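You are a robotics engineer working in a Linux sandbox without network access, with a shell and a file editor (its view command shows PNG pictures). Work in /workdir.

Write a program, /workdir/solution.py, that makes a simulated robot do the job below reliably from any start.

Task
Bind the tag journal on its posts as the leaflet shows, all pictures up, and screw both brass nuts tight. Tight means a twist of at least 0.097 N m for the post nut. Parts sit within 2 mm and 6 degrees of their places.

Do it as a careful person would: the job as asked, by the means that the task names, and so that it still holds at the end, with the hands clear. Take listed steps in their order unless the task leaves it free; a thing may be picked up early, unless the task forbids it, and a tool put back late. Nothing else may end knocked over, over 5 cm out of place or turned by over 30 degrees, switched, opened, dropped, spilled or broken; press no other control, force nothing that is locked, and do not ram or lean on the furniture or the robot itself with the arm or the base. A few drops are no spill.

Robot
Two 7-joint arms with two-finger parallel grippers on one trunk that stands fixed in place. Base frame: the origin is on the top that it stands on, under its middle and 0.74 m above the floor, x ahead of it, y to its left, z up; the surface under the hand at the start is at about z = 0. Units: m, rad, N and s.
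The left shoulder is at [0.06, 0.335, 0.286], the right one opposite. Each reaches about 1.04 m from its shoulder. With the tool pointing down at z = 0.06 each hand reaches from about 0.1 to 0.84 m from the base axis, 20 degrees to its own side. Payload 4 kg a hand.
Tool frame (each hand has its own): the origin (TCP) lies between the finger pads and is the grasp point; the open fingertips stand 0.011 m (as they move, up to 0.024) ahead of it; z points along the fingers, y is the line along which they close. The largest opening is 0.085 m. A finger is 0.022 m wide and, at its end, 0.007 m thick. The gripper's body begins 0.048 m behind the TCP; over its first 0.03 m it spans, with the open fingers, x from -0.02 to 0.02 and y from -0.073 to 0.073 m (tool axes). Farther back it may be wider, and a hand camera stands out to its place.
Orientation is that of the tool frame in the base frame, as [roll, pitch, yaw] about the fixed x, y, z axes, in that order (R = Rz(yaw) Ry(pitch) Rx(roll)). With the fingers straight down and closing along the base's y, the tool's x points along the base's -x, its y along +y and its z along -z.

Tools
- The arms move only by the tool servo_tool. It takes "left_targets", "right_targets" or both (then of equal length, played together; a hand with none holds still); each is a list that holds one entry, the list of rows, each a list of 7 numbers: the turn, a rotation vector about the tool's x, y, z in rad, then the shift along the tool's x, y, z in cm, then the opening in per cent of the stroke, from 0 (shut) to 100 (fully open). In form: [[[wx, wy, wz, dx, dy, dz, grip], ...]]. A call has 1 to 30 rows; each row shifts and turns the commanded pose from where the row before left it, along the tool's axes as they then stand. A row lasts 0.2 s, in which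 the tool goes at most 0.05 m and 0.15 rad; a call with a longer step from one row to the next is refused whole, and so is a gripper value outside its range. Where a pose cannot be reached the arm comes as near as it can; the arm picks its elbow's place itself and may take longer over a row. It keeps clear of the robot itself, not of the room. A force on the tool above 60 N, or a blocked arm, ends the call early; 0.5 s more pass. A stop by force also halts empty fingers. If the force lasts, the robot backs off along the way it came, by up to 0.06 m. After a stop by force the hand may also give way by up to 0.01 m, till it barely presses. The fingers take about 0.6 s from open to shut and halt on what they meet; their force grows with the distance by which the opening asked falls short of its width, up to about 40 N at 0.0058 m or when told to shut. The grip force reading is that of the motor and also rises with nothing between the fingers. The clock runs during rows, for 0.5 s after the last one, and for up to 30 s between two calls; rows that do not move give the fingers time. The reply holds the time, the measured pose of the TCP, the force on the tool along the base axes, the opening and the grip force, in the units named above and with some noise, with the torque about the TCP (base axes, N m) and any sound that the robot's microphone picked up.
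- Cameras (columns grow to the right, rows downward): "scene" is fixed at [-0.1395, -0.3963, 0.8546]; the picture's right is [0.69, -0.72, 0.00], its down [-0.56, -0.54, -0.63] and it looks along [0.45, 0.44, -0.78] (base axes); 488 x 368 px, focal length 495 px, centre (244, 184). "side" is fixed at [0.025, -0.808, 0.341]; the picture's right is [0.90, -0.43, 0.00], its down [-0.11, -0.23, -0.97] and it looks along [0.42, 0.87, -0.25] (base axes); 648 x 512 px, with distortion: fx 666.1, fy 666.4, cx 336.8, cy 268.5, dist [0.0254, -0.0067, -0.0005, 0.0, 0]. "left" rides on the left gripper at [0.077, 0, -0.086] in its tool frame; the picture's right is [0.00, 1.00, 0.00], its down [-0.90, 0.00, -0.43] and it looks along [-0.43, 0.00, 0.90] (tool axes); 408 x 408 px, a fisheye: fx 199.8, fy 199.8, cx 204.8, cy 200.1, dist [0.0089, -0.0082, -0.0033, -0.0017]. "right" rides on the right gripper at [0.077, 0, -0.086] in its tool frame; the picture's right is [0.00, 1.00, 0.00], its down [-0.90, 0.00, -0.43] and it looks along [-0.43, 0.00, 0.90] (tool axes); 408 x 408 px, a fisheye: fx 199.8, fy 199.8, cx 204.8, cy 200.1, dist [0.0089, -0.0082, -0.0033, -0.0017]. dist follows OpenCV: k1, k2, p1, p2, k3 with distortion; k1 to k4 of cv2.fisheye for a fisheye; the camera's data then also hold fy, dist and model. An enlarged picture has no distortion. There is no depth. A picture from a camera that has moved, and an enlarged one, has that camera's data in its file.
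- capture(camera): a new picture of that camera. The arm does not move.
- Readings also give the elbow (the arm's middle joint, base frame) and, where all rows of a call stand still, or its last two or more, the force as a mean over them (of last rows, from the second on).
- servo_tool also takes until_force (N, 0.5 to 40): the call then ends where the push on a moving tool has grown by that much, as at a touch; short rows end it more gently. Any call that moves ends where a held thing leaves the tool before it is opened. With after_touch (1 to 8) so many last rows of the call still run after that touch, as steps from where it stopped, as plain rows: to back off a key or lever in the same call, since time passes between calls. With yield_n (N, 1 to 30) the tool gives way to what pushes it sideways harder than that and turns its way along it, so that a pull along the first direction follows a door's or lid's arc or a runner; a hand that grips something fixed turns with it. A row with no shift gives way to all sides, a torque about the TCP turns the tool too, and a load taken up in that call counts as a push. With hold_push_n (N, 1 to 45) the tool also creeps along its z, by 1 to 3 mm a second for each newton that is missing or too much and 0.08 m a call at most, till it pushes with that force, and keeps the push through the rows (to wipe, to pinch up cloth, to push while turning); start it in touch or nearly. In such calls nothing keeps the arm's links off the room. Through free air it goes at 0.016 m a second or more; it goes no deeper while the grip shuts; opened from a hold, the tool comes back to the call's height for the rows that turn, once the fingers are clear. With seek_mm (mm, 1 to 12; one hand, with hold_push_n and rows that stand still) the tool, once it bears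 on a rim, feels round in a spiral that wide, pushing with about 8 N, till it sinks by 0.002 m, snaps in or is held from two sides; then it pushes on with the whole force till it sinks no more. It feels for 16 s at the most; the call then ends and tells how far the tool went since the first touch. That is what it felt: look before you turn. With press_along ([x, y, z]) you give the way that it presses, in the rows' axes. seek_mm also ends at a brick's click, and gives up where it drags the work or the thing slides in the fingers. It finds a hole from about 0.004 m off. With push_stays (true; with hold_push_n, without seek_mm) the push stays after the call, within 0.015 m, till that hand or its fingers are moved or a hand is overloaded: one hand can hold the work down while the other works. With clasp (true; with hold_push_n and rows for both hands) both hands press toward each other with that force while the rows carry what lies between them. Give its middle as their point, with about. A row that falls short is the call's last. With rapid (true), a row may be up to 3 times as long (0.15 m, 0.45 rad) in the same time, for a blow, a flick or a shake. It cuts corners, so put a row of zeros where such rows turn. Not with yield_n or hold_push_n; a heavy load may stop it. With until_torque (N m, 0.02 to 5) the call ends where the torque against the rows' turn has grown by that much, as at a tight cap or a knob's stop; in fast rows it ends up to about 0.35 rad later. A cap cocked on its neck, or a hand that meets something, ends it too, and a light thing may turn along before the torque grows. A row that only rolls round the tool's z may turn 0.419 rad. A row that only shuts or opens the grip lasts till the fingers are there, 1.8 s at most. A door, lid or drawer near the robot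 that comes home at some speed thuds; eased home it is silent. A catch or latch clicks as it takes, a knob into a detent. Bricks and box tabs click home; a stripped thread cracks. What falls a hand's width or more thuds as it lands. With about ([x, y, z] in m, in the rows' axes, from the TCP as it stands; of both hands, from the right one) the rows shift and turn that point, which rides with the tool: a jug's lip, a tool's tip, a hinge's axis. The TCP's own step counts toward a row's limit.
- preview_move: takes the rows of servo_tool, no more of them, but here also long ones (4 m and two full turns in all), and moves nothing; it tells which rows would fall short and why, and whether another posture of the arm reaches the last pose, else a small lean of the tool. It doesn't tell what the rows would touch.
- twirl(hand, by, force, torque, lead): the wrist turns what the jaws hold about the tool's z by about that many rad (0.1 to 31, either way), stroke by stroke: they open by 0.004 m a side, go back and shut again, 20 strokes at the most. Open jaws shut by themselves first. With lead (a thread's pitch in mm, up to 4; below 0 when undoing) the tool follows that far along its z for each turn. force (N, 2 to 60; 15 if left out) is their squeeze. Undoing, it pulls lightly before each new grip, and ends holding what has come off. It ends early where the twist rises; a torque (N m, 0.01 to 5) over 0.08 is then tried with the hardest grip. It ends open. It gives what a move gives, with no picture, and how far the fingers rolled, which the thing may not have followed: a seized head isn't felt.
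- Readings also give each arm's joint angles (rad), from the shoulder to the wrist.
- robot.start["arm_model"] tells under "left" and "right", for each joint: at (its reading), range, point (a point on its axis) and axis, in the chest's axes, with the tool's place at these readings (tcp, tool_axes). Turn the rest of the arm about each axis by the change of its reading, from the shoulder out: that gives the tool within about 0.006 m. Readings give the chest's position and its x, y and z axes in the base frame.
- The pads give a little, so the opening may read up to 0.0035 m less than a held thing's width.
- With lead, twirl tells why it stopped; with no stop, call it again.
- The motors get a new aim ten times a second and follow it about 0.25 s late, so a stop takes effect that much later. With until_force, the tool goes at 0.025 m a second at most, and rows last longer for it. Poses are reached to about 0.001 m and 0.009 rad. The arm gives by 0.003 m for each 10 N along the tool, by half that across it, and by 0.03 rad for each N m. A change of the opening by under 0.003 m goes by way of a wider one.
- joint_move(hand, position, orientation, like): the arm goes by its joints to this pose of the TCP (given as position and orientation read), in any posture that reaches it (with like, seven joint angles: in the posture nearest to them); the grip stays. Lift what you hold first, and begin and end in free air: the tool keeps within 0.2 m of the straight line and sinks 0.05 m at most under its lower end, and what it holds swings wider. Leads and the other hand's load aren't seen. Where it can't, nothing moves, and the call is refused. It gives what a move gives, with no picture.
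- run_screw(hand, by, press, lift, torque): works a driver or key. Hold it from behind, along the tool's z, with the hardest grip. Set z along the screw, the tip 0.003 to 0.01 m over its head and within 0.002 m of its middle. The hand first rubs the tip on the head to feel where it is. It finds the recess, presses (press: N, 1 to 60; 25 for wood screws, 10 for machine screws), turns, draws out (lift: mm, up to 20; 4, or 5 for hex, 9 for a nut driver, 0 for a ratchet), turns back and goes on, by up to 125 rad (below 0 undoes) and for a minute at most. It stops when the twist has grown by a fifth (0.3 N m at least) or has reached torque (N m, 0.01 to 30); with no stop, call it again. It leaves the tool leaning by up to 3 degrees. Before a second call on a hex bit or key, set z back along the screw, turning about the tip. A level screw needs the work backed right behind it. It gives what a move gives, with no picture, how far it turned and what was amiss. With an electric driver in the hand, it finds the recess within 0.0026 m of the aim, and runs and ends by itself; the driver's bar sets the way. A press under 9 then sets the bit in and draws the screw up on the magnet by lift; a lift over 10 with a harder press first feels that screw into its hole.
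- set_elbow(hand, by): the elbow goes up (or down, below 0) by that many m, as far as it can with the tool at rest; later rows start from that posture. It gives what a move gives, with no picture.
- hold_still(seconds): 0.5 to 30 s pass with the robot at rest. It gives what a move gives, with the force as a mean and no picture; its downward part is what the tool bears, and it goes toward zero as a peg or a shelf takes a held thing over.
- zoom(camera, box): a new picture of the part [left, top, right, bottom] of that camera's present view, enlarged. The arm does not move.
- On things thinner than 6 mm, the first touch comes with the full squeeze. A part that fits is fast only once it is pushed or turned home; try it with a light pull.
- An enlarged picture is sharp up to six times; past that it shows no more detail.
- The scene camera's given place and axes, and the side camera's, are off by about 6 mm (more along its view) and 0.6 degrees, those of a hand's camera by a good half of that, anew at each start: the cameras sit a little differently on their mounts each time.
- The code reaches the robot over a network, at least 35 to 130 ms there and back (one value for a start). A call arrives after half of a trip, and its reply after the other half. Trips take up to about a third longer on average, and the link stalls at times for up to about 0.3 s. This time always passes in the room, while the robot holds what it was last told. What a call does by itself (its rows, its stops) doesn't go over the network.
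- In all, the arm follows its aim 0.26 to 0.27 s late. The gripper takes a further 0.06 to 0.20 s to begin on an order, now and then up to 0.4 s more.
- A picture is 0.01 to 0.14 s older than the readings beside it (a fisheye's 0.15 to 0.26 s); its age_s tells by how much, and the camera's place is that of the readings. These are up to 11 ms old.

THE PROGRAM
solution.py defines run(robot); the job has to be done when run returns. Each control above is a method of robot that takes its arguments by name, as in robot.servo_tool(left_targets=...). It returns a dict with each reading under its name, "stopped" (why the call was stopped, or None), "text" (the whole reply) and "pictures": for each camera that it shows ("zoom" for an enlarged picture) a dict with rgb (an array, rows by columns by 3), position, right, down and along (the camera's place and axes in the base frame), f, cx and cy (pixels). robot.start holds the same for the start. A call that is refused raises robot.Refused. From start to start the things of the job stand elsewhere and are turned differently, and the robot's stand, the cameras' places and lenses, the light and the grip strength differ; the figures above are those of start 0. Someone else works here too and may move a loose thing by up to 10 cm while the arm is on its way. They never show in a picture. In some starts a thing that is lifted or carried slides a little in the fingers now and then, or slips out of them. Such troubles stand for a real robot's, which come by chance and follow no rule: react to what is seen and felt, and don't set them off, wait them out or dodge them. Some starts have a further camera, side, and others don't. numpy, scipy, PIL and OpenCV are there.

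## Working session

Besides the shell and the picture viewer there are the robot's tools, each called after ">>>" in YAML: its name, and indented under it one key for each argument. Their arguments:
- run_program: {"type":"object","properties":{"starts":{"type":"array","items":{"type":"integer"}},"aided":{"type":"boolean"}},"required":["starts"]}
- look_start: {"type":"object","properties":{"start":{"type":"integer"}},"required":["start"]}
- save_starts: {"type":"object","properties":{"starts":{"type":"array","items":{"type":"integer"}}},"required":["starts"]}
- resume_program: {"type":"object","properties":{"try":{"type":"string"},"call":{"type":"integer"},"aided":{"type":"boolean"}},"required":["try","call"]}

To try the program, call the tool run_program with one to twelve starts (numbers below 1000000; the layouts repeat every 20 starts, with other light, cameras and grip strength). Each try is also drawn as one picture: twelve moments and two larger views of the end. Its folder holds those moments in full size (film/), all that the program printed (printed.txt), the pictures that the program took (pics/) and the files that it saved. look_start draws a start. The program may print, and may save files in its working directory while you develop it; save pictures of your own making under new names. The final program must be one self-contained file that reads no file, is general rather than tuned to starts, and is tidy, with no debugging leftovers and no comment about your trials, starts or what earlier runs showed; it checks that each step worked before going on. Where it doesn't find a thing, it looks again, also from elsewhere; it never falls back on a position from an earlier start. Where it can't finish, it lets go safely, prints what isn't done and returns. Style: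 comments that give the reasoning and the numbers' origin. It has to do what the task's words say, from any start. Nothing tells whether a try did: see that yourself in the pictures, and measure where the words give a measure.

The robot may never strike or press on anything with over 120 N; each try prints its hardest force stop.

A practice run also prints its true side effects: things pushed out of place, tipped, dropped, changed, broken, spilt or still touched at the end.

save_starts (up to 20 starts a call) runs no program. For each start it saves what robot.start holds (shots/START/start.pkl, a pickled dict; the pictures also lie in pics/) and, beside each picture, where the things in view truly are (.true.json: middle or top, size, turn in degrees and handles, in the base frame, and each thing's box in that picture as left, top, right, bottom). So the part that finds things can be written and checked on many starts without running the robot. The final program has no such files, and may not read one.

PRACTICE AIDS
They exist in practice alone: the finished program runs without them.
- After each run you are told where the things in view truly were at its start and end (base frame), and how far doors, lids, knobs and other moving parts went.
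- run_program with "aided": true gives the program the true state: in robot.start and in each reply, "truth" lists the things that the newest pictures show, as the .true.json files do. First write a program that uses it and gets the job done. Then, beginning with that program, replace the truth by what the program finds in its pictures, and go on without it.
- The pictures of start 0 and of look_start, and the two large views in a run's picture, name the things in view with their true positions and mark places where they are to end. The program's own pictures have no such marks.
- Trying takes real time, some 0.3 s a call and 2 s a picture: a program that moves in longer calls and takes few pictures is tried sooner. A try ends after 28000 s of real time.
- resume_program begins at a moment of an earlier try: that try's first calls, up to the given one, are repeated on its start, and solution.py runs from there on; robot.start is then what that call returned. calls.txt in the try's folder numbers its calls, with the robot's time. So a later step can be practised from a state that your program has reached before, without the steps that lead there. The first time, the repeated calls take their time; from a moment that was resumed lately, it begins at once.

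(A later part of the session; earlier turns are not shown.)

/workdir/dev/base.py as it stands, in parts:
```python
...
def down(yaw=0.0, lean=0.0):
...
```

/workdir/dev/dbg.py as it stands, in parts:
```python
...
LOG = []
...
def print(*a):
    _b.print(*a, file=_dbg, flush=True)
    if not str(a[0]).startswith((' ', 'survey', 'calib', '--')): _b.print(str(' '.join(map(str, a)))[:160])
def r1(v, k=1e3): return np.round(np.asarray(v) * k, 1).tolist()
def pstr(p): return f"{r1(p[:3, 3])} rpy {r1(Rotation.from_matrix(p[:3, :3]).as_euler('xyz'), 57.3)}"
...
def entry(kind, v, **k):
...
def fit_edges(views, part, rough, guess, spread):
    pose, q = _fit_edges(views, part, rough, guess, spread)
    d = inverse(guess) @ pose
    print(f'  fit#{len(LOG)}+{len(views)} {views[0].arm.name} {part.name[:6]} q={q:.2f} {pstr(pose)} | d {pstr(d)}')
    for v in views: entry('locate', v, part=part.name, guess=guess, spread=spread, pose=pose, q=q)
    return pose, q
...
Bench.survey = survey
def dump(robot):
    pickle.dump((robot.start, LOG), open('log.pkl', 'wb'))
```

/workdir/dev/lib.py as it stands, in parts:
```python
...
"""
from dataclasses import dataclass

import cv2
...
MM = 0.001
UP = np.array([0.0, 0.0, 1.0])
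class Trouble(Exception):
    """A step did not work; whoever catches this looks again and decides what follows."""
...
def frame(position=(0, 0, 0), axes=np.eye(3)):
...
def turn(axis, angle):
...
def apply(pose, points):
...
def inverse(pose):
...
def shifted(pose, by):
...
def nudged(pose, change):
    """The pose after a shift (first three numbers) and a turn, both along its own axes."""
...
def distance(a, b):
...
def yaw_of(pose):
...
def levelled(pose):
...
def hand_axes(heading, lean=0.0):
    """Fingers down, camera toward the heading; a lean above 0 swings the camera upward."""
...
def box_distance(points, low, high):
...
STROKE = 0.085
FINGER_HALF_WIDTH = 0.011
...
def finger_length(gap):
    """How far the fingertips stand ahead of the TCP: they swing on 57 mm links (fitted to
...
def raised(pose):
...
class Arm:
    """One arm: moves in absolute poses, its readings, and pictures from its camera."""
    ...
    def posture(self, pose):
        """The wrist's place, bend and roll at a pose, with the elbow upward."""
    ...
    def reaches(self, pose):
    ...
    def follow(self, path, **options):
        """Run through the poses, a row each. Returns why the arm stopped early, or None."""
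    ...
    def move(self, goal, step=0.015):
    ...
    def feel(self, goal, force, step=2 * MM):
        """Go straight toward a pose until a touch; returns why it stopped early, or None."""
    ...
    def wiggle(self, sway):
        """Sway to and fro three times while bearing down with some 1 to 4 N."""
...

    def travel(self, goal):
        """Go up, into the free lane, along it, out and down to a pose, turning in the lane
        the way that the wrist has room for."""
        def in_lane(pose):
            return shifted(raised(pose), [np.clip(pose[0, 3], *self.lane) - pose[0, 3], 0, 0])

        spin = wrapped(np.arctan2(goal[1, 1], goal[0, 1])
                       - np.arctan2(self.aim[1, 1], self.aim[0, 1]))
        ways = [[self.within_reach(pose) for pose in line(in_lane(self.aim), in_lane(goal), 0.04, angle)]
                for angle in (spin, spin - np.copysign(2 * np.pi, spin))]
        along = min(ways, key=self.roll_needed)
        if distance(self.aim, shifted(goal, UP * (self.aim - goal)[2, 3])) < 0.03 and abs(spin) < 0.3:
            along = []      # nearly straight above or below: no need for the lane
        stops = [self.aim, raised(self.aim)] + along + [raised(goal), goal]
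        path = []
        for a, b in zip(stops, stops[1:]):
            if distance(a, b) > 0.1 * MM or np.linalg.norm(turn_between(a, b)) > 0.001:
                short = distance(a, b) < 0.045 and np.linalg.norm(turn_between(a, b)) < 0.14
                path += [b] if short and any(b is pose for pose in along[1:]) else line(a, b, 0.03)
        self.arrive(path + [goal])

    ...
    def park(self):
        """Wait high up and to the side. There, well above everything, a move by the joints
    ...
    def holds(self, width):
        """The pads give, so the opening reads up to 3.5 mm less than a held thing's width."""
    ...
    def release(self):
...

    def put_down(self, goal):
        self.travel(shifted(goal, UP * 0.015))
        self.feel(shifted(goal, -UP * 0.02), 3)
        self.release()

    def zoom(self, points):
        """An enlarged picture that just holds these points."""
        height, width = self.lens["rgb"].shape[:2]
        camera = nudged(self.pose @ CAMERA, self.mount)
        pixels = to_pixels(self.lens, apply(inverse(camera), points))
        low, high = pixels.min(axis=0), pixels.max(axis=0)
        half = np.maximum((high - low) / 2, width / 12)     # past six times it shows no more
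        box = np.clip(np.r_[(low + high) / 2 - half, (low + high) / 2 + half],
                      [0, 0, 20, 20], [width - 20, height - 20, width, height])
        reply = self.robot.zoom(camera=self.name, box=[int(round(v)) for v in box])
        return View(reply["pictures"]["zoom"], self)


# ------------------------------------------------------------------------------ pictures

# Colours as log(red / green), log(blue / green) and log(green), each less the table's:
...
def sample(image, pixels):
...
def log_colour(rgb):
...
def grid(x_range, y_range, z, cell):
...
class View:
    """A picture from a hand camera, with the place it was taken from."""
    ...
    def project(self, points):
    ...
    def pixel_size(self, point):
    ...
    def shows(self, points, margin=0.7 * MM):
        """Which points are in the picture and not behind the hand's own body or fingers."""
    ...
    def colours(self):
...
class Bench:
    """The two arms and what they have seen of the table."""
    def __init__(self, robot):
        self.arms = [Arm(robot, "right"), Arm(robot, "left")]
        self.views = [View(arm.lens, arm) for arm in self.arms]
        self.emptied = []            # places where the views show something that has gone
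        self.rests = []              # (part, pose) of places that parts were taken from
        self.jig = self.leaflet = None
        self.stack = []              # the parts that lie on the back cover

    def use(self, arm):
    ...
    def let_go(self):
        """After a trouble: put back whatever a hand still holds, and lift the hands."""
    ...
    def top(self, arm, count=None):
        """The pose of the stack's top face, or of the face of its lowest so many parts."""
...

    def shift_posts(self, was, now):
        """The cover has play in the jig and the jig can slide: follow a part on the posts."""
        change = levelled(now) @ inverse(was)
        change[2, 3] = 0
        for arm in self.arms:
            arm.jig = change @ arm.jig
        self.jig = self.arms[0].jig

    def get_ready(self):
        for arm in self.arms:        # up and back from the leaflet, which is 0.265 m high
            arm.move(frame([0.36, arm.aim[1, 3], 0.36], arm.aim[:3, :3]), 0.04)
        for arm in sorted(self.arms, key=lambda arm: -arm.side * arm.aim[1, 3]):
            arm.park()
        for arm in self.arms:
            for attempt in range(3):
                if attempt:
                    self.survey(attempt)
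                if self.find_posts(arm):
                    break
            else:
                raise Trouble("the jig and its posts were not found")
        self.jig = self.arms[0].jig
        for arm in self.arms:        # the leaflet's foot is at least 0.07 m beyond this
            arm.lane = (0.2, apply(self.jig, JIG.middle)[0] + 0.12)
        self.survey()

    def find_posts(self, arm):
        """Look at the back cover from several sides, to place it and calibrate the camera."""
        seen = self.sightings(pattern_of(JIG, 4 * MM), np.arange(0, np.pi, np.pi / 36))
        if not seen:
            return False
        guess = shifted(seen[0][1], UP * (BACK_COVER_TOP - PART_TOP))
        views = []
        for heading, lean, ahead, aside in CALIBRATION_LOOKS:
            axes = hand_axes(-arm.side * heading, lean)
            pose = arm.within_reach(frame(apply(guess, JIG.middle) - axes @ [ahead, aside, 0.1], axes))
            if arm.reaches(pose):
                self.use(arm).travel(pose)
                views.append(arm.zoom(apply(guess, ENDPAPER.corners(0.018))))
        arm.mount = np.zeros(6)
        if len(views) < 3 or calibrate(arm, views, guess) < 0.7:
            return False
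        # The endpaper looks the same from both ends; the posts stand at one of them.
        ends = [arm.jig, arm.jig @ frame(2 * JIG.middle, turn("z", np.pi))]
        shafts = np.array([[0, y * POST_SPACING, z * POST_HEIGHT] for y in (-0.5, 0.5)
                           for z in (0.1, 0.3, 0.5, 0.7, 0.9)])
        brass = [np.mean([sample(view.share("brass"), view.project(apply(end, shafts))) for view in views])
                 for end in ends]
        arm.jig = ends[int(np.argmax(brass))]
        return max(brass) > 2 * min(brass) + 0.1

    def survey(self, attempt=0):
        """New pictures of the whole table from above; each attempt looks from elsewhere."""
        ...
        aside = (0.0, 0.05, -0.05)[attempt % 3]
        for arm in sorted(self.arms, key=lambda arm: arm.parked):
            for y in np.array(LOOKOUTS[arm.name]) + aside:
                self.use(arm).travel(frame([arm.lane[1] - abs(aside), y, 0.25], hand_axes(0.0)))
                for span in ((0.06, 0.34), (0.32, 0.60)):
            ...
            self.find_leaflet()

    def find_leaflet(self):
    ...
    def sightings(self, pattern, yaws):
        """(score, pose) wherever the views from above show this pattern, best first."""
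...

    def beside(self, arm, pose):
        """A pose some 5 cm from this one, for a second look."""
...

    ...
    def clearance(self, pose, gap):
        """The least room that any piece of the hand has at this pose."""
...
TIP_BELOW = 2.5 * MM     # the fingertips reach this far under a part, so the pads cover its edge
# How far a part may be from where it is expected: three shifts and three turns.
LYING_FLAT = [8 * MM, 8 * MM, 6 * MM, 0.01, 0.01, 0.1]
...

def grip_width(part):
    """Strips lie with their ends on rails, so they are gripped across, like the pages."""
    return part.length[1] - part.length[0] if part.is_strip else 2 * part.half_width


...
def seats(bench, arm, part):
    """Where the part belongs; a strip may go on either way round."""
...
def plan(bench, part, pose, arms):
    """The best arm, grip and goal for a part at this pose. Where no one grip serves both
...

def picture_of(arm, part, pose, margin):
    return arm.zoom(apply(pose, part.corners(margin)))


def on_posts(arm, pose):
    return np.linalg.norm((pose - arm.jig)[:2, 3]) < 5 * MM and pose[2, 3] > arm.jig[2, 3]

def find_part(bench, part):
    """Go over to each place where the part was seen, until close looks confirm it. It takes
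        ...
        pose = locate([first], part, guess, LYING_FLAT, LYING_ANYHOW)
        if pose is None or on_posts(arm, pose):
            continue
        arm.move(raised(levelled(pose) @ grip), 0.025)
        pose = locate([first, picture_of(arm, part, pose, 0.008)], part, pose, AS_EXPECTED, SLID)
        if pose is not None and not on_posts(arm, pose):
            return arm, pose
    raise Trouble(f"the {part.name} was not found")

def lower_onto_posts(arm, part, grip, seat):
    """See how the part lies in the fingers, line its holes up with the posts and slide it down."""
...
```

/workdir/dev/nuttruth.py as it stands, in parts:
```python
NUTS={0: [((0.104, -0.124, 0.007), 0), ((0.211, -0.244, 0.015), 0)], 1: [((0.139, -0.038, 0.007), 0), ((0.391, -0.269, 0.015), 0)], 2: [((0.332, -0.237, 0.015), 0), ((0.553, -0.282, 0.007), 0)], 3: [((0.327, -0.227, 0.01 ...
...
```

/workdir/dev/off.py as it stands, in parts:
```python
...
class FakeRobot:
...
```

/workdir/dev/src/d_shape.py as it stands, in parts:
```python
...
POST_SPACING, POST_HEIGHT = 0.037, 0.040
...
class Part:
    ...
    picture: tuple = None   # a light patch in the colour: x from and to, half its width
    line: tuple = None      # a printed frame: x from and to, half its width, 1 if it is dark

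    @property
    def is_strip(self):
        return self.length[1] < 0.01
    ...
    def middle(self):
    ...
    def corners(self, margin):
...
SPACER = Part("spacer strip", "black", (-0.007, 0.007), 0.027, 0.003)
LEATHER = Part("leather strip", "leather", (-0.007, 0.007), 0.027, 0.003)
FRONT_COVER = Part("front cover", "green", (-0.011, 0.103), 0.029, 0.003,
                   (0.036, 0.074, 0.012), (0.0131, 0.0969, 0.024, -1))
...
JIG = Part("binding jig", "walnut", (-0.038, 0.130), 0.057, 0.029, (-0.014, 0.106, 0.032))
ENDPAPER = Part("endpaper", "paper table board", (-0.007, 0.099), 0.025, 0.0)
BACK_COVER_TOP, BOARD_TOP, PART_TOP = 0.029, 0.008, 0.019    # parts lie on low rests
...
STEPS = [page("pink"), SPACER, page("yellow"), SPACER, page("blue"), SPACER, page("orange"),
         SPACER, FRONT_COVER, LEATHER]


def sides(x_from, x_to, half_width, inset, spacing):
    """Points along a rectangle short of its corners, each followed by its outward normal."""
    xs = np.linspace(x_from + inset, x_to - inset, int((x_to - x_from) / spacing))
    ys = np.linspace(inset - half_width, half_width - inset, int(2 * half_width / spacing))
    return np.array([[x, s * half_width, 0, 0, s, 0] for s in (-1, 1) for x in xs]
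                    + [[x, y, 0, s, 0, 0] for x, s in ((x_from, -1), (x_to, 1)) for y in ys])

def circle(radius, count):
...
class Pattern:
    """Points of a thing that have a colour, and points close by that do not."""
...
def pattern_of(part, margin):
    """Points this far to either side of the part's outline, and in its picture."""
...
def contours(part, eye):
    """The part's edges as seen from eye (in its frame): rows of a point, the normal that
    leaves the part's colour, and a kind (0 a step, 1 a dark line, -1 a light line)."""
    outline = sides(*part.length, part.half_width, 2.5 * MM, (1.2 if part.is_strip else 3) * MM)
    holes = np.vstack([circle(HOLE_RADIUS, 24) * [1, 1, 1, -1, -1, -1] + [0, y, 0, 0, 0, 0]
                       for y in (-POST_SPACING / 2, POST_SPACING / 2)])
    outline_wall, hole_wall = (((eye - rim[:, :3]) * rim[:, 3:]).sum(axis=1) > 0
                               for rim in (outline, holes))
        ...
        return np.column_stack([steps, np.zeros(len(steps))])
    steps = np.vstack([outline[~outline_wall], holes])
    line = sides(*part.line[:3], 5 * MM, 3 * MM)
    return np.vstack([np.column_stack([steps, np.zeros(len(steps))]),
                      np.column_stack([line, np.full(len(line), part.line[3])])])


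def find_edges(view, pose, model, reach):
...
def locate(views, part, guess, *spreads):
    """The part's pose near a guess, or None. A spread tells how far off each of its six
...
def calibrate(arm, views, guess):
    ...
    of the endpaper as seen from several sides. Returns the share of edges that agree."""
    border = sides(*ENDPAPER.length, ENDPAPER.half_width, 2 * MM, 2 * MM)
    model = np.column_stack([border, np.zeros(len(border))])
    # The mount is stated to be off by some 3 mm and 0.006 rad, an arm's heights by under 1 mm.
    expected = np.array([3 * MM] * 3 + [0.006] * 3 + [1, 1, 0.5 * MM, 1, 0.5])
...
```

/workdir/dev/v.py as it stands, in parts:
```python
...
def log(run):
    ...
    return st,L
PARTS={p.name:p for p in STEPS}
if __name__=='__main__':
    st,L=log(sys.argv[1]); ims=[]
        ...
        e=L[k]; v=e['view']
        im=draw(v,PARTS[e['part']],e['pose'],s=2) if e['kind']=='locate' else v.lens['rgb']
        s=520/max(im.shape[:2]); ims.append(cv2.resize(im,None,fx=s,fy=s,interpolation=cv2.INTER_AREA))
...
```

View /workdir/dev/v1.png

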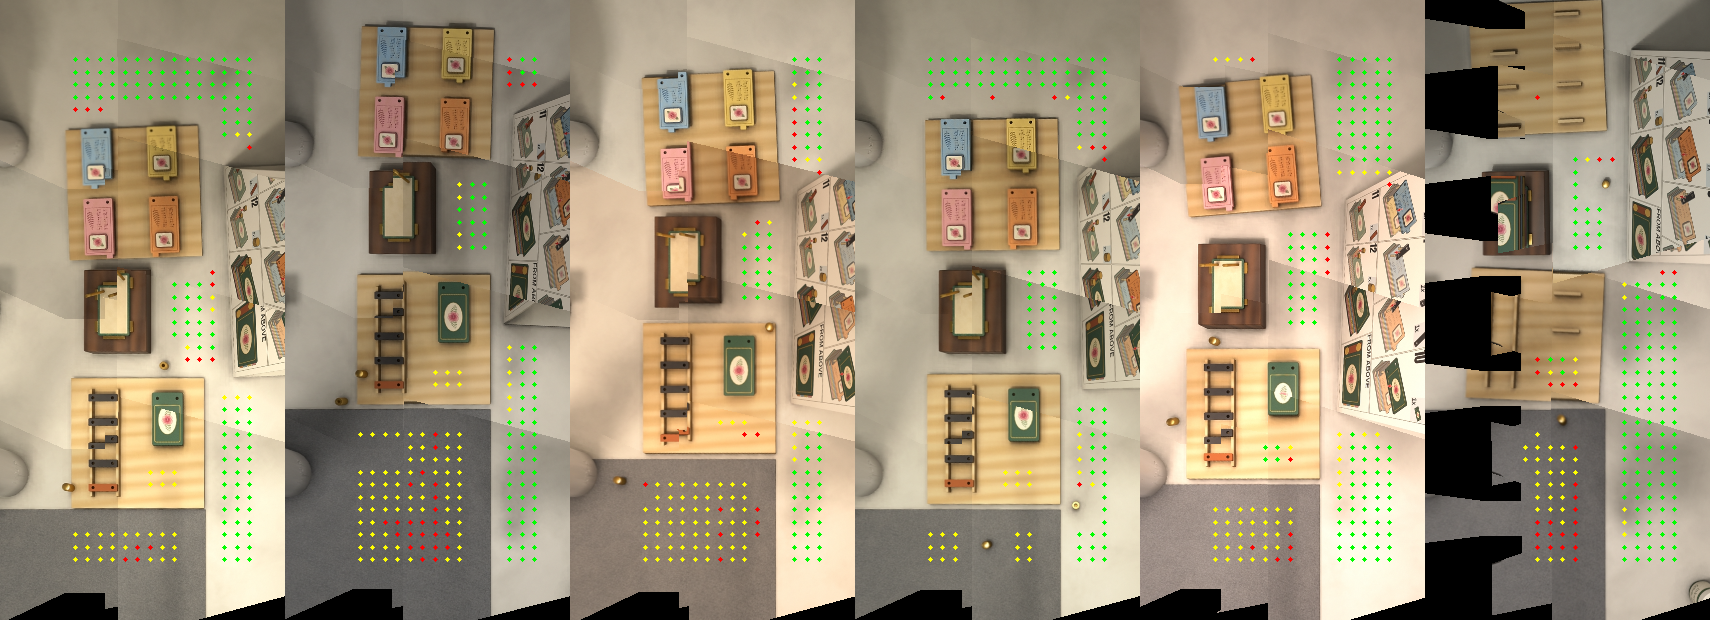

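```bash
cd /workdir/dev; python3 - <<'E'
def sub(f,a,b,n=1):
    s=open(f).read(); assert s.count(a)>=1,(f,a); open(f,'w').write(s.replace(a,b))
def cut(f,a,b,new):
    s=open(f).read(); i=s.index(a); j=s.index(b,i) if b else len(s); open(f,'w').write(s[:i]+new+s[j:])
sub('src/a_head.py','from dataclasses import dataclass\n','from dataclasses import dataclass, replace\nfrom functools import partial\n')
# shapes
sub('src/d_shape.py','''1 if it is dark

''','''1 if it is dark
    hidden: float = -1.0    # up to this x its edges do not show

''')
sub('src/d_shape.py','''    steps = np.vstack([outline[~outline_wall], holes])
    line = sides(*part.line[:3], 5 * MM, 3 * MM)
    return np.vstack([np.column_stack([steps, np.zeros(len(steps))]),
                      np.column_stack([line, np.full(len(line), part.line[3])])])
''','''    steps = np.vstack([outline[~outline_wall], holes])
    steps = steps[steps[:, 0] > part.hidden]
    line = sides(*part.line[:3], 5 * MM, 3 * MM)
    return np.vstack([np.column_stack([steps, np.zeros(len(steps))]),
                      np.column_stack([line, np.full(len(line), part.line[3])])])
''')
sub('src/d_shape.py','''3) * MM)
    holes =''','''3) * MM)
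    if part.thickness == 0:
        return np.column_stack([outline, np.zeros(len(outline))])
    holes =''')
sub('src/d_shape.py','''    border = sides(*ENDPAPER.length, ENDPAPER.half_width, 2 * MM, 2 * MM)
    model = np.column_stack([border, np.zeros(len(border))])
''','''    model = contours(ENDPAPER, UP)
''')
sub('src/d_shape.py','''         SPACER, FRONT_COVER, LEATHER]
''','''         SPACER, FRONT_COVER, LEATHER]
# How far a part may be from where it is expected: three shifts and three turns.
LYING_FLAT = [8 * MM, 8 * MM, 6 * MM, 0.01, 0.01, 0.1]
LYING_ANYHOW = [0.015, 0.015, 0.015, 0.2, 0.15, 0.15]
AS_EXPECTED = [2 * MM] * 3 + [0.03] * 3
SLID = [6 * MM] * 3 + [0.15] * 3
ON_THE_STACK = [3 * MM, 3 * MM, 0.3 * MM, 0.001, 0.001, 0.04]
STACK_MOVED = [0.012, 0.012, 0.3 * MM, 0.001, 0.001, 0.1]
''')
# robot
sub('src/b_robot.py','''        return View(reply["pictures"]["zoom"], self)
''','''        return View(reply["pictures"]["zoom"], self)

    def look_at(self, part, pose, margin):
        return self.zoom(apply(pose, part.corners(margin)))
''')
sub('src/b_robot.py','''    def travel(self, goal):''','''    def turn_on(self, axis, angle):
        """Turn what the fingers hold clockwise about an upright axis, bearing down with 3 N."""
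        stopped = self.follow([frame(axis, turn("z", -part_way)) @ frame(-axis) @ self.aim
                               for part_way in np.linspace(0, angle, 30)], hold_push_n=3)
        self.aim = self.pose.copy()      # the tool has crept by an unknown amount
        if stopped:
            raise Trouble(f"the {self.name} arm stopped: {stopped}")

    def twirl(self, by, torque, pitch):
        """Screw a thing on stroke by stroke; tells whether its twist rose to that torque."""
        reply = self.read(self.robot.twirl(hand=self.name, by=by, torque=torque, lead=pitch / MM))
        self.aim, self.opening = self.pose.copy(), self.gap / STROKE * 100
        return "rose to the torque" in (reply["stopped"] or "")

    def travel(self, goal):''')
sub('src/b_robot.py','[2, 3])) < 0.03 and abs(spin) < 0.3:','[2, 3])) < 0.04 and abs(spin) < 0.3:')
sub('src/b_robot.py','''        self.feel(shifted(goal, -UP * 0.02), 3)
        self.release()
''','''        self.feel(shifted(goal, -UP * 0.02), 3)
        touch = self.pose.copy()
        self.release()
        return touch
''')
sub('src/b_robot.py','''    def put_down(self, goal):
''','''    def put_down(self, goal):
        """Feel down near a pose and let go; returns the tool's pose at the touch."""
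''')
# bench
sub('src/f_bench.py','self.stack = []              # the parts that lie on the back cover','self.stack = [ENDPAPER]      # what lies in the jig, from the bottom up')
cut('src/f_bench.py','    def shift_posts','    def get_ready','''    def shift_posts(self, was, now):
        change = levelled(now) @ inverse(was)
        change[2, 3] = 0
        for arm in self.arms:
            arm.jig = change @ arm.jig
        self.jig = self.arms[0].jig

    def follow_posts(self, arm):
        """The cover has play in the jig and the jig can slide: see where the topmost page
        or cover now lies (a strip is too short to give the turn)."""
        count = 1 + max(k for k, part in enumerate(self.stack) if not part.is_strip)
        marker, was = replace(self.stack[count - 1], hidden=0.012), self.top(arm, count)
        now = locate([arm.look_at(marker, was, 0.015)], marker, was, ON_THE_STACK, STACK_MOVED)
        if now is not None:
            self.shift_posts(was, now)
        return now is not None

    def check_jig(self, arm):
        """Make sure, with a thing in the hand over it, that nobody has moved the jig."""
        plate = shifted(arm.jig, -UP * 3 * MM)
        pose, score = match_colour([arm.look_at(JIG, plate, 0.012)], pattern_of(JIG, 4 * MM), plate,
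                                   np.array(STACK_MOVED))
        if score < 0.25 or distance(pose, plate) > 0.01:
            raise Trouble("the jig is not where it was")

    def find_stack(self):
        """After a trouble and a new survey: go over the stack and place the posts anew."""
        arm = self.use(self.arms[0])
        for _, seen in self.sightings(pattern_of(JIG, 4 * MM),
                                      yaw_of(self.jig) + np.arange(-1.4, 1.41, 0.07))[:1]:
            if np.linalg.norm((seen - self.jig)[:2, 3]) > 0.015:
                self.shift_posts(self.jig, seen)
        arm.opening = 100.0
        arm.travel(raised(frame(apply(arm.jig, [0.02, 0, 0]), hand_axes(np.pi / 2 * np.sign(self.jig[1, 0])))))
        return arm

''')
sub('src/f_bench.py','''        for arm in sorted(self.arms, key=lambda arm: arm.parked):
            for y''','''        for arm in sorted(self.arms, key=lambda arm: arm.parked):
            arm.opening = 100.0      # wide open, the fingers hide least
            for y''')
sub('src/f_bench.py','''    def beside(self''','''    def free_places(self):
        """Places round which the views from above show 6 cm of bare table, mat or board."""
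        places = grid((0.17, 0.6), (-0.53, 0.53), 0.0, 0.002)
        free = np.zeros(places.shape[:2], bool)
        for view in self.views:
            fine = cv2.GaussianBlur(view.colours(), (0, 0), 1.5).astype(np.float32)
            edges = abs(fine - cv2.GaussianBlur(fine, (0, 0), 4)).max(axis=2)
            # The mat's grain gives up to 0.04, the rim of any thing over 0.1.
            bare = (sample(edges, view.project(places)) < 0.05) & view.shows(places)
            free |= cv2.erode(bare.astype(np.uint8), np.ones((31, 31)), borderValue=0) > 0
        return places[::15, ::15][free[::15, ::15]]

    def beside(self''')
# stack
cut('src/g_stack.py','# How far a part may be','\n\ndef grip_width','')
cut('src/g_stack.py','def picture_of','def on_posts','')
s=open('src/g_stack.py').read()
s=s.replace('picture_of(arm, ','arm.look_at(')
s=s.replace('''        if pose is None or on_posts(arm, pose):
''','''        if pose is None:
''').replace('''        if pose is not None and not on_posts(arm, pose):
''','''        if pose is not None:
''')
open('src/g_stack.py','w').write(s)
cut('src/g_stack.py','def lower_onto_posts',None,'''def lower_onto_posts(bench, arm, part, grip, seat):
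    """See how the part lies in the fingers, line its holes up with the posts and slide it down."""
    over = shifted(seat, UP * (arm.jig[2, 3] + POST_HEIGHT + 0.014 - seat[2, 3]))
    arm.travel(over @ grip)
    bench.check_jig(arm)
    for _ in range(2):
        held = arm.pose @ inverse(grip)
        held = locate([arm.look_at(part, held, 0.012)], part, held, AS_EXPECTED, SLID)
        if held is None or not arm.holds(grip_width(part)):
            raise Trouble(f"the {part.name} is not seen in the fingers")
        grip = inverse(held) @ arm.pose
        arm.move(over @ grip)
        # The fingertips may meet the stack first; from there the part slides down by itself.
        tips = [[x, 0, finger_length(arm.gap)] for x in (-FINGER_HALF_WIDTH, FINGER_HALF_WIDTH)]
        under = max(-apply(grip, tips)[:, 2].min() - part.thickness, 0)
        # A hole can catch on a post's tip, or on the shoulder where its thread ends. Swaying
        # pushes the post to one side of the hole, and on the way back passes through the middle.
        for attempt in range(6):
            arm.feel(shifted(arm.aim, UP * ((seat @ grip - arm.aim)[2, 3] - MM)), 3)
            if not arm.holds(grip_width(part)):
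                raise Trouble(f"the {part.name} left the fingers")
            if (arm.pose - seat @ grip)[2, 3] < under + 2.5 * MM:
                return
            arm.wiggle(seat[:3, :3] @ turn("z", 1.2 * attempt) @ [(1.8 + attempt / 4) * MM, 0, 0])
        arm.move(over @ grip)
    raise Trouble(f"the {part.name} did not go on the posts")


def lies_on_stack(bench, arm, part):
    """See whether the part lies in its place, and if so count it to the stack."""
    seat = seats(bench, arm, part)[0]
    marker = part if part.is_strip else replace(part, hidden=0.012)
    pose = locate([arm.look_at(marker, seat, 0.012)], marker, seat, ON_THE_STACK, STACK_MOVED)
    if pose is None or abs(yaw_of(inverse(seat) @ pose)) > 0.15:
        return False
    bench.stack.append(part)
    return True


def stack_part(bench, part, again):
    if again:
        arm = bench.find_stack()
        done = lies_on_stack(bench, arm, part)
        bench.follow_posts(arm)
        if done:
            return
    for _ in range(2):
        arm, pose = find_part(bench, part)
        arm, grip, goal = plan(bench, part, pose, [arm])
        arm.travel(raised(pose @ grip))
        arm.pick_up(pose @ grip, grip_width(part))
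        if not on_posts(arm, pose):
            bench.rests.append((part, pose))
        if on_posts(arm, goal):
            lower_onto_posts(bench, arm, part, grip, goal)
            arm.release()
            if lies_on_stack(bench, arm, part):
                bench.follow_posts(arm)
                return
            break
        arm.put_down(goal @ grip)
        bench.survey()
    raise Trouble(f"the {part.name} does not lie on the stack")


''')
E
cat > src/e_nut.py <<'E'
# A nut's pose is that of its knurled wall, z along its axis; a 2 mm dome comes on top of that.
NUT_WIDTH, NUT_WALL, BORE_RADIUS = 0.0148, 0.0113, 0.0032    # fitted to close-ups
NUT = Pattern("brass", circle(5.5 * MM, 12)[:, :3], circle(13 * MM, 24)[:, :3])
NUT_RIMS = np.vstack([circle(NUT_WIDTH / 2, 72)[:, :3] + UP * end * NUT_WALL / 2 for end in (-1, 1)])
NUT_SIDES = circle(1, 48)[:, :2]     # the directions in a picture in which its extent is measured


def nut_extent(view, pose):
    return (view.project(apply(pose, NUT_RIMS)) @ NUT_SIDES.T).max(axis=0)


def seen_extent(view, pose, reach):
    """How far the brass reaches to each side, searched this far round a nut at that pose.
    Sides that the fingers hide come as nan."""
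    rims = apply(pose, NUT_RIMS)
    outermost = rims[(view.project(rims) @ NUT_SIDES.T).argmax(axis=0)]
    span = reach / view.pixel_size(pose[:3, 3])
    steps = np.arange(-span - 6, span + 6, 0.25)
    lines = view.project(outermost)[:, None] + steps[:, None] * NUT_SIDES[:, None]
    blue = sample(view.colours()[..., 1].astype(np.float32), lines)
    rise = gaussian_filter1d(blue, 5, order=1) * (abs(steps) <= span)
    extent = nut_extent(view, pose) + steps[rise.argmax(axis=1)]
    return np.where(view.shows(outermost), extent, np.nan)


def fit_nut(views, guess, spread):
    """Refine a nut's pose on its outline; also gives the share of the outline that agrees.
    A seventh unknown takes up the 0.1 mm by which blur makes it look larger or smaller."""
    values, spread = np.zeros(7), np.r_[spread, 0.1 * MM]

    def errors(values, extents):
        pose = nudged(guess, values)
        gaps = np.concatenate([(nut_extent(view, pose) - extent) * view.pixel_size(pose[:3, 3])
                               for view, extent in zip(views, extents)]) + values[6]
        return np.r_[gaps[np.isfinite(gaps)] / (0.15 * MM), values / spread]

    for reach in (3 * MM, 2 * MM, 1.2 * MM, 1.2 * MM):
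        extents = [seen_extent(view, nudged(guess, values), reach) for view in views]
        values = least_squares(errors, values, args=(extents,), loss="cauchy", f_scale=reach / MM,
                               x_scale=spread, max_nfev=25).x
    gaps = errors(values, extents)[:-7]
    return nudged(guess, values), (abs(gaps) < 2).sum() / max(len(gaps), 12)


def bore_contrast(view, pose):
    """How much darker the nut's upper face turns within 1 mm at the rim of a bore, if it has one."""
    inner, outer = (log_colour(sample(view.rgb, view.project(apply(
        pose, circle(BORE_RADIUS + side * 0.5 * MM, 36)[:, :3] + UP * NUT_WALL / 2))))[:, 2]
                    for side in (-1, 1))
    return float(np.percentile(outer - inner, 30))


def locate_nut(views, guess):
    """A nut near a guess: its pose and the quarter turns that bring its dome up, or None."""
    for spread in (8 * MM, 25 * MM):
        rough, score = match_colour(views, NUT, frame(guess), np.array([spread] * 3 + [1e-4] * 3))
        if score < 0.3:
            continue
        pose, agreement = fit_nut(views, rough, [5 * MM] * 3 + [1e-4] * 3)
        # A bore gives a contrast over 0.3, the dome's gleams under 0.05.
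        quarters = 2 * (np.mean([bore_contrast(view, pose) for view in views]) > 0.15)
        for heading in np.arange(0, np.pi, np.pi / 6) if agreement < 0.9 else []:
            on_its_side = frame(rough[:3, 3], turn("z", heading) @ turn("y", np.pi / 2))
            fit = fit_nut(views, on_its_side, [5 * MM] * 3 + [0.3, 1e-4, 1e-4])
            if fit[1] > agreement:
                (pose, agreement), quarters = fit, 1
        if agreement > 0.6:
            return pose, quarters
    return None


E
cat > src/h_nuts.py <<'E'
# ------------------------------------------------------------------------------ the nuts

PITCH = 0.0008                   # the posts carry an M5 thread
TIGHT, FIRM = 0.11, 0.135        # N m: the asked 0.097 and a margin; a last turn tries for more
NUT_GAP = NUT_WIDTH + 0.012      # the fingers' opening on the way to a nut
HEADINGS = np.arange(-np.pi, np.pi, np.pi / 6)
# The hand can lean this far to either side before the camera or the body meets the table.
# That is 81 degrees in all, and a nut falls the rest of a quarter turn by itself.
TIPPING_LEANS = (-0.62, 0.8)
FIRST_TURN = 3.6                 # rad: what the wrist can give in one stroke, with room to spare


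def at_nut(place, heading, lean=0.0):
    """The tool's pose for a grip on a nut. Upright, the fingertips reach 2 mm past its middle;
    leaning, only to it, so that their lower corner clears the table."""
    axes = hand_axes(heading, lean)
    tip = place + UP * np.clip(FINGER_HALF_WIDTH * abs(np.sin(lean)) - 5 * MM, -2 * MM, 0)
    return frame(tip - axes[:, 2] * finger_length(NUT_WIDTH), axes)


def strain(bench, arm, pose):
    """How awkward it is for an arm to come down to this pose; inf if it cannot."""
    if not (arm.reaches(pose) and arm.reaches(raised(pose))):
        return np.inf
    room = min(bench.clearance(pose, NUT_GAP), bench.clearance(raised(pose), NUT_GAP))
    return np.inf if room < 0 else (0.03 * abs(arm.posture(pose)[2]) + 10 * max(0.03 - room, 0)
                                    + 0.3 * np.linalg.norm(pose[:3, 3] - arm.shoulder))


def post_tip(arm, side):
    return apply(arm.jig, [0, side * POST_SPACING / 2, POST_HEIGHT])


def reaches_posts(arm):
    return all(any(arm.reaches(at_nut(post_tip(arm, side) + UP * 0.03, heading)) for heading in HEADINGS)
               for side in (1, -1))


def nut_grips(bench, place, arms, headings=HEADINGS, leans=np.arange(-6, 7) / 10):
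    """(cost, arm, heading, lean) for each way to grip a nut, best first. Best of all is a grip
    that serves to screw it on: upright, and by an arm that reaches the posts."""
    options = []
    for arm in arms:
        for lean in leans:
            extra = abs(lean) + (lean != 0 or not reaches_posts(arm))
            options += [(strain(bench, arm, at_nut(place, heading, lean)) + extra, arm, heading, lean)
                        for heading in headings]
    return sorted((option for option in options if option[0] < np.inf), key=lambda option: option[0])


def look_at_nut(bench, arm, guess, grip):
    """Two close looks from above a grip pose; gives what locate_nut gives."""
    bench.use(arm).opening = NUT_GAP / STROKE * 100
    arm.travel(bench.beside(arm, raised(grip)))
    around = guess + circle(0.035, 8)[:, :3]
    first = arm.zoom(around)
    arm.move(raised(grip), 0.025)
    return locate_nut([first, arm.zoom(around)], guess)


def find_nut(bench, guesses):
    """Go over to each of these places until close looks show a loose nut."""
    for guess in guesses:
        for _, arm, heading, lean in nut_grips(bench, guess, bench.arms)[:1]:
            bench.emptied.append(guess)
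            found = look_at_nut(bench, arm, guess, at_nut(guess, heading, lean))
            if found and all(np.linalg.norm(found[0][:3, 3] - post_tip(arm, side)) > 0.01
                             for side in (1, -1)):
                return (arm, *found)
    raise Trouble("no loose nut was found")


def work_place(bench, arm, leans):
    """The best free place and heading at which an arm can hold a nut at all these leans, and
    from which the nut can then be taken to the posts; None if there is none."""
    options = []
    for place in bench.free_places() + UP * NUT_WIDTH / 2:
        for heading in HEADINGS:
            if all(arm.reaches(at_nut(place, heading, lean)) for lean in leans):
                cost = sum(strain(bench, arm, at_nut(place, heading, lean)) for lean in leans)
                options.append((cost, place, heading))
    takers = [other for other in bench.arms if reaches_posts(other)]
    for cost, place, heading in sorted(options, key=lambda option: option[0]):
        if cost < np.inf and nut_grips(bench, place, takers, leans=[0]):
            return place, heading
    return None


def move_nut(bench, nut, quarters):
    """Carry a nut to a free place and tip it there by so many quarter turns; returns its place."""
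    # A nut on its side is gripped across its axis, which then tips along with the hand.
    along = np.arctan2(nut[1, 2], nut[0, 2])
    for arm in sorted(bench.arms, key=lambda arm: arm.parked):
        options = nut_grips(bench, nut[:3, 3], [arm], (along, along + np.pi) if quarters == 1 else HEADINGS)
        goal = options and work_place(bench, arm, (0, options[0][3], *TIPPING_LEANS * (quarters > 0)))
        if goal:
            break
    else:
        raise Trouble("a nut lies out of reach")
    (place, heading), (_, _, from_heading, lean) = goal, options[0]
    bench.use(arm).opening = NUT_GAP / STROKE * 100
    arm.travel(raised(at_nut(nut[:3, 3], from_heading, lean)))
    arm.pick_up(at_nut(nut[:3, 3], from_heading, lean), NUT_WIDTH)
    held = apply(inverse(arm.pose), nut[:3, 3]) * [1, 0, 1]
    arm.travel(raised(at_nut(place, heading)))
    place = apply(arm.put_down(at_nut(place + UP * BOARD_TOP, heading, lean)), held)
    for _ in range(quarters):
        before, after = (at_nut(place, heading, lean) for lean in TIPPING_LEANS)
        arm.opening = NUT_GAP / STROKE * 100
        arm.move(raised(before))
        arm.pick_up(before, NUT_WIDTH)
        arm.move(shifted(before, UP * 0.02))
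        arm.move(shifted(after, UP * 0.02))
        arm.feel(shifted(after, -UP * 5 * MM), 2)
        arm.release()
    arm.move(raised(at_nut(place, heading)))
    return place


def fetch_nut(bench):
    """Pick up a nut with its dome up; returns the arm and the nut's place in its tool frame."""
    # The jig has brass of its own, so sightings there are tried last.
    low, high = JIG.corners(0.005)[[1, -2]] + [-UP, UP]
    guesses = sorted((pose[:3, 3] for _, pose in bench.sightings(NUT, [0.0])
                      if bench.room(pose[None, :3, 3])[0] > 0),
                     key=lambda place: box_distance(apply(inverse(bench.jig), place), low, high) == 0)[:8]
    for _ in range(4):
        arm, nut, quarters = find_nut(bench, guesses)
        options = nut_grips(bench, nut[:3, 3], [arm], leans=[0])
        if quarters == 0 and options and reaches_posts(arm):
            grip = at_nut(nut[:3, 3], options[0][2])
            arm.travel(raised(grip))
            arm.pick_up(grip, NUT_WIDTH)
            return arm, apply(inverse(arm.pose), nut[:3, 3]) * [1, 0, 1]    # the fingers centre it
        guesses = [move_nut(bench, nut, quarters)]
    raise Trouble("a nut could not be stood upright")


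def over_post(arm, side, roll):
    """The heading at which an arm stands over a post with its wrist rolled about so far."""
    return min(HEADINGS, key=lambda heading: abs(arm.posture(at_nut(post_tip(arm, side), heading))[2] - roll))


def start_nut(bench, arm, held, side):
    """Set the nut in the fingers on a post and give it its first half turn."""
    axes = hand_axes(over_post(arm, side, -FIRST_TURN / 2))

    def foot_at(height):
        return frame(post_tip(arm, side) + UP * (height + NUT_WALL / 2) - axes @ held, axes)

    arm.travel(foot_at(0.014))
    bench.check_jig(arm)
    expected = apply(arm.pose, held)
    view = arm.zoom(expected + circle(0.015, 8)[:, :3])
    nut, agreement = fit_nut([view], frame(expected), [MM] * 3 + [1e-4] * 3)
    if agreement < 0.5 or not arm.holds(NUT_WIDTH):
        raise Trouble("the nut is not seen upright in the fingers")
    held = apply(inverse(arm.pose), nut[:3, 3]) * [1, 0, 1]
    arm.move(foot_at(0.005))
    # The bore takes in the post's tip by 2 mm before the thread meets it.
    for attempt in range(6):
        touched = arm.feel(shifted(arm.aim, UP * (foot_at(-0.004) - arm.aim)[2, 3]), 2, MM)
        if not touched or not arm.holds(NUT_WIDTH):
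            break
        if (arm.pose - foot_at(0))[2, 3] < -0.7 * MM or attempt == 5:
            arm.turn_on(apply(arm.pose, held), FIRST_TURN)
            arm.release()
            return
        arm.wiggle(turn("z", 1.2 * attempt) @ [(1.5 + attempt / 4) * MM, 0, 0])
    raise Trouble("the nut did not go on its post")


def nut_on_post(bench, arm, side):
    """The place of the nut on this post, or None if the post has none."""
    tip = post_tip(arm, side)
    found = look_at_nut(bench, arm, tip + UP * 2 * MM, at_nut(tip, over_post(arm, side, 0.0)))
    if found and found[1] == 0 and np.linalg.norm((found[0][:3, 3] - tip)[:2]) < 4 * MM:
        return found[0][:3, 3]
    return None


def tighten_nut(bench, side, again=False):
    """Screw the nut on a post down till its twist rises, and see that it sits on the stack."""
    arm = bench.find_stack() if again else min(filter(reaches_posts, bench.arms), key=lambda arm: arm.parked)
    nut = nut_on_post(bench, arm, side)
    if nut is None:
        raise Trouble("a post has no nut")
    arm.move(at_nut(nut + UP * 0.012, over_post(arm, side, 0.0)))
    if arm.feel(at_nut(nut, over_post(arm, side, 0.0)), 3):
        raise Trouble("the fingers did not get round the nut")
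    # Six turns bring it down; a call gives five at most.
    tight = any(arm.twirl(by, TIGHT, PITCH) for by in (31, 20))
    if tight:
        arm.twirl(1.0, FIRM, PITCH)
    nut = nut_on_post(bench, arm, side)
    bench.follow_posts(arm)
    if nut is None or not tight or nut[2] - NUT_WALL / 2 > bench.top(arm)[2, 3] + 2 * MM:
        raise Trouble("a nut did not come down tight on the stack")


def fit_nut_to_post(bench, side, again):
    if not again or nut_on_post(bench, bench.find_stack(), side) is None:
        if again:
            bench.follow_posts(bench.arms[0])
        elif side == 1:
            bench.survey()       # the nuts are easier to tell with the coloured parts gone
        start_nut(bench, *fetch_nut(bench), side)
    tighten_nut(bench, side)


E
cat > src/z_run.py <<'E'
# ------------------------------------------------------------------------------- the job

ATTEMPTS = 6


def work_through(robot, bench, jobs):
    """Do the jobs in order, each with new looks after a trouble; returns those left undone."""
    for done, (name, job) in enumerate(jobs):
        for attempt in range(ATTEMPTS):
            try:
                if attempt:
                    bench.let_go()
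                    bench.survey(attempt)
                job(attempt > 0)
                break
            except (Trouble, robot.Refused) as trouble:
                print(f"Trouble ({name}): {trouble}")
        else:
            return [name for name, _ in jobs[done:]]
    return []


def run(robot):
    bench = Bench(robot)
    jobs = [("find the posts", bench.get_ready)]
    jobs += [(f"step {number}, the {part.name}", partial(stack_part, bench, part))
             for number, part in enumerate(STEPS, 2)]
    jobs += [("screw on the first nut", partial(fit_nut_to_post, bench, 1)),
             ("screw on the second nut", partial(fit_nut_to_post, bench, -1)),
             # The second nut presses the stack together a little more.
             ("tighten the first nut again", partial(tighten_nut, bench, 1))]
    undone = work_through(robot, bench, jobs)
    try:
        bench.let_go()
        for arm in bench.arms:
            arm.park()
    except (Trouble, robot.Refused) as trouble:
        print(f"The hands could not be taken clear: {trouble}")
    print("Not done: " + "; ".join(undone) if undone else "The journal is bound and both nuts are tight.")
E
python3 - <<'E'
import os; os.chdir('/workdir/dev')
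s=open('src/f_bench.py').read()
i=s.index('    def get_ready'); j=s.index('    def find_posts')
s=s[:i]+'''    def get_ready(self, again):
        if not again:
            for arm in self.arms:    # up and back from the leaflet, which is 0.265 m high
                arm.move(frame([0.36, arm.aim[1, 3], 0.36], arm.aim[:3, :3]), 0.04)
            for arm in sorted(self.arms, key=lambda arm: -arm.side * arm.aim[1, 3]):
                arm.park()
        if not all(self.find_posts(arm) for arm in self.arms):
            raise Trouble("the jig and its posts were not found")
        self.jig = self.arms[0].jig
        for arm in self.arms:        # the leaflet's foot is at least 0.07 m beyond this
            arm.lane = (0.2, apply(self.jig, JIG.middle)[0] + 0.12)
        self.survey()

'''+s[j:]
open('src/f_bench.py','w').write(s)
s=open('dbg.py').read()
s=s.replace("if not str(a[0]).startswith((' ', 'survey', 'calib', '--'))","if not str(a[0]).startswith((' ', 'survey', 'calib', '--'))")
s=s[:s.index('def dump')]+'''_fit_nut = fit_nut
def fit_nut(views, guess, spread):
    pose, q = _fit_nut(views, guess, spread)
    if len(views) == 1:
        print(f'  heldnut#{len(LOG)} q={q:.2f} {r1(pose[:3, 3])} d {r1((pose - guess)[:3, 3])}'); entry('nut', views[0], pose=pose, guess=guess[:3, 3], q=q)
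    QS.append(round(float(q), 2)); return pose, q
QS = []
_locate_nut = locate_nut
def locate_nut(views, guess):
    QS.clear(); f = _locate_nut(views, guess)
    print(f'  nut#{len(LOG)} {views[0].arm.name} guess {r1(guess)} ->', f and (r1(f[0][:3, 3]), int(f[1]), r1(f[0][:3, 2], 1)), QS, f and [round(bore_contrast(v, f[0]), 2) for v in views])
    for v in views: entry('nut', v, pose=f[0] if f else frame(guess), guess=guess, q=0)
    return f
_twirl = Arm.twirl
def twirl(self, by, torque, pitch):
    t = _twirl(self, by, torque, pitch); print(f'    twirl {by} {torque} -> {t} {r1(self.pose[:3, 3])}', self.last['text'].split('1.0]]')[-1].replace('\\n', '|')[-150:]); return t
Arm.twirl = twirl
_read = Arm.read
def read(self, reply):
    self.last = reply
    extra = [l for l in reply.get('text', '').split('\\n') if 'sound' in l or 'heard' in l or 'microphone' in l]
    if extra: print('    SOUND', extra, reply.get('time'))
    return _read(self, reply)
Arm.read = read
_pick_up = Arm.pick_up
def pick_up(self, goal, width):
    _pick_up(self, goal, width); print(f"    picked t={self.last['time']} grip force {self.last[self.name + '_finger_force']}")
Arm.pick_up = pick_up
_match_colour = match_colour
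def match_colour(views, pattern, guess, spread, blur=MM):
    pose, score = _match_colour(views, pattern, guess, spread, blur)
    if pattern.colour == 'walnut':
        print(f'  jig#{len(LOG)} score {score:.2f} d {pstr(inverse(guess) @ pose)}')
        if score < .4 or distance(pose, guess) > .005: entry('jig', views[0], pose=pose, guess=guess)
    return pose, score
_stack_part = stack_part
def stack_part(bench, part, again):
    print('--', part.name, again, bench.arms[0].last['time']); _stack_part(bench, part, again)
_work_place = work_place
def work_place(bench, arm, leans):
    t = _time.process_time(); g = _work_place(bench, arm, leans); print('  work place', arm.name, leans, g, round(_time.process_time() - t, 1)); return g
def dump(robot):
    pickle.dump((robot.start, LOG), open('log.pkl', 'wb'))
_run = run
def run(robot):
    try: _run(robot)
    finally: dump(robot)
'''
s=s.replace("{part.name[:6]} q=","{part.name[:6]} q=")
open('dbg.py','w').write(s)
s=open('v.py').read().replace("PARTS={p.name:p for p in STEPS}","PARTS={p.name:p for p in STEPS+[ENDPAPER]}")
s=s.replace("if e['kind']=='locate' else v.lens['rgb']","if e['kind']=='locate' else nut_overlay(v,e['pose']) if e['kind']=='nut' else v.lens['rgb']")
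s=s.replace("if __name__","""def nut_overlay(v,pose):
    im=cv2.resize(v.lens['rgb'],None,fx=2,fy=2,interpolation=cv2.INTER_CUBIC)
    for p in v.project(apply(pose,NUT_RIMS[::4])): cv2.circle(im,tuple(np.round(((p+.5)*2-.5)*16).astype(int)),24,(0,255,255),-1,cv2.LINE_AA,4)
    return im
if __name__""")
open('v.py','w').write(s)
E
cat > t_nuts.py <<'E'
def run(robot):
    bench = Bench(robot)
    def put(side, again):
        start_nut(bench, *fetch_nut(bench), side)
        arm = min(bench.arms, key=lambda a: a.parked)
        print('  on post', nut_on_post(bench, arm, side), post_tip(arm, side))
    try:
        print(work_through(robot, bench, [('ready', bench.get_ready), ('n1', partial(put, 1)), ('n2', partial(put, -1))]))
    finally: dump(robot)
ATTEMPTS = 3
E
python3 build.py dbg.py t_nuts.py; python3 -m pyflakes lib.py 2>/dev/null; cat > o18.py <<'E'
from v import *
from nuttruth import NUTS
for s in (4,14,15,8,10,12):
    st,L=log(f'021_start{s}'); b=Bench(FakeRobot(st))
    for arm in b.arms:
        e=[e for e in L if e['kind']=='calib' and e['arm']==arm.name][-1]; arm.mount=e['mount']; arm.jig=e['pose']; arm.lane=(.2,arm.jig[0,3]+.12)
    b.jig=b.arms[0].jig; b.views=[e['view'] for e in L if e['kind']=='tile'][-10:]
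    for v in b.views: v.arm.lane=b.arms[0].lane
    b.find_leaflet()
    for c,tilt in NUTS[s]:
        t=time.time(); o=nut_grips(b,np.array(c),b.arms)[0]; print(s,c,tilt,round(o[0],2),o[1].name,round(o[2],2),o[3],round(time.time()-t,1))
    for arm in b.arms:
        t=time.time(); print('   ',arm.name,work_place(b,arm,(0,0,*TIPPING_LEANS)),work_place(b,arm,(0,-.5)),round(time.time()-t,1),len(b.free_places()))
E
python3 o18.py
```

```text
4 (0.199, -0.359, 0.015) 0 1.37 left -2.09 0.1 0.0
4 (0.38, -0.114, 0.007) 180 0.24 right 2.09 0.0 0.1
    right (array([ 0.26  , -0.47  ,  0.0074]), np.float64(0.5235987755982978)) (array([ 0.26  , -0.47  ,  0.0074]), np.float64(-0.5235987755982996)) 3.1 132
    left (array([0.29  , 0.46  , 0.0074]), np.float64(-0.5235987755982996)) (array([0.29  , 0.43  , 0.0074]), np.float64(0.5235987755982978)) 2.7 132
14 (0.17, -0.184, 0.007) 180 0.18 left -1.57 0.0 0.1
14 (0.215, -0.131, 0.015) 0 0.11 right 1.05 0.0 0.1
    right (array([ 0.26  , -0.47  ,  0.0074]), np.float64(0.5235987755982978)) (array([ 0.26  , -0.47  ,  0.0074]), np.float64(-0.5235987755982996)) 3.6 133
    left (array([ 0.35  , -0.11  ,  0.0074]), np.float64(-1.570796326794897)) (array([ 0.35  , -0.11  ,  0.0074]), np.float64(-1.0471975511965983)) 2.2 133
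15 (0.157, -0.345, 0.01) 0 1.58 right -0.0 -0.5 0.0
15 (0.449, -0.041, 0.015) 0 0.17 right 0.52 0.0 0.1
    right (array([ 0.26  , -0.47  ,  0.0074]), np.float64(0.5235987755982978)) (array([ 0.26  , -0.47  ,  0.0074]), np.float64(-0.5235987755982996)) 3.1 115
    left (array([0.5   , 0.46  , 0.0074]), np.float64(1.0471975511965965)) (array([0.5   , 0.43  , 0.0074]), np.float64(0.5235987755982978)) 2.4 115
8 (0.318, -0.469, 0.01) 0 0.12 right -0.52 0.0 0.1
8 (0.49, -0.392, 0.007) 180 0.16 right -0.0 0.0 0.1
    right (array([ 0.26  , -0.47  ,  0.0074]), np.float64(0.5235987755982978)) (array([ 0.26  , -0.47  ,  0.0074]), np.float64(-0.5235987755982996)) 2.6 116
    left (array([0.29  , 0.46  , 0.0074]), np.float64(-0.5235987755982996)) (array([0.29  , 0.43  , 0.0074]), np.float64(0.5235987755982978)) 2.5 116
10 (0.123, -0.222, 0.007) 0 0.34 left -0.0 0.0 0.1
10 (0.204, -0.065, 0.007) 0 0.3 right 1.57 0.0 0.1
    right (array([ 0.26  , -0.47  ,  0.0074]), np.float64(0.5235987755982978)) (array([ 0.26  , -0.47  ,  0.0074]), np.float64(-0.5235987755982996)) 2.7 125
    left (array([0.44  , 0.4   , 0.0074]), np.float64(-0.5235987755982996)) (array([0.44  , 0.34  , 0.0074]), np.float64(-8.881784197001252e-16)) 2.7 125
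12 (0.452, -0.004, 0.007) 0 0.22 right 0.52 0.0 0.1
12 (0.458, -0.102, 0.015) 0 0.23 right 0.52 0.0 0.1
    right (array([ 0.26  , -0.47  ,  0.0074]), np.float64(0.5235987755982978)) (array([ 0.26  , -0.47  ,  0.0074]), np.float64(-0.5235987755982996)) 2.7 107
    left (array([0.26  , 0.49  , 0.0074]), np.float64(-0.5235987755982996)) (array([0.26  , 0.49  , 0.0074]), np.float64(0.5235987755982978)) 2.3 107
```

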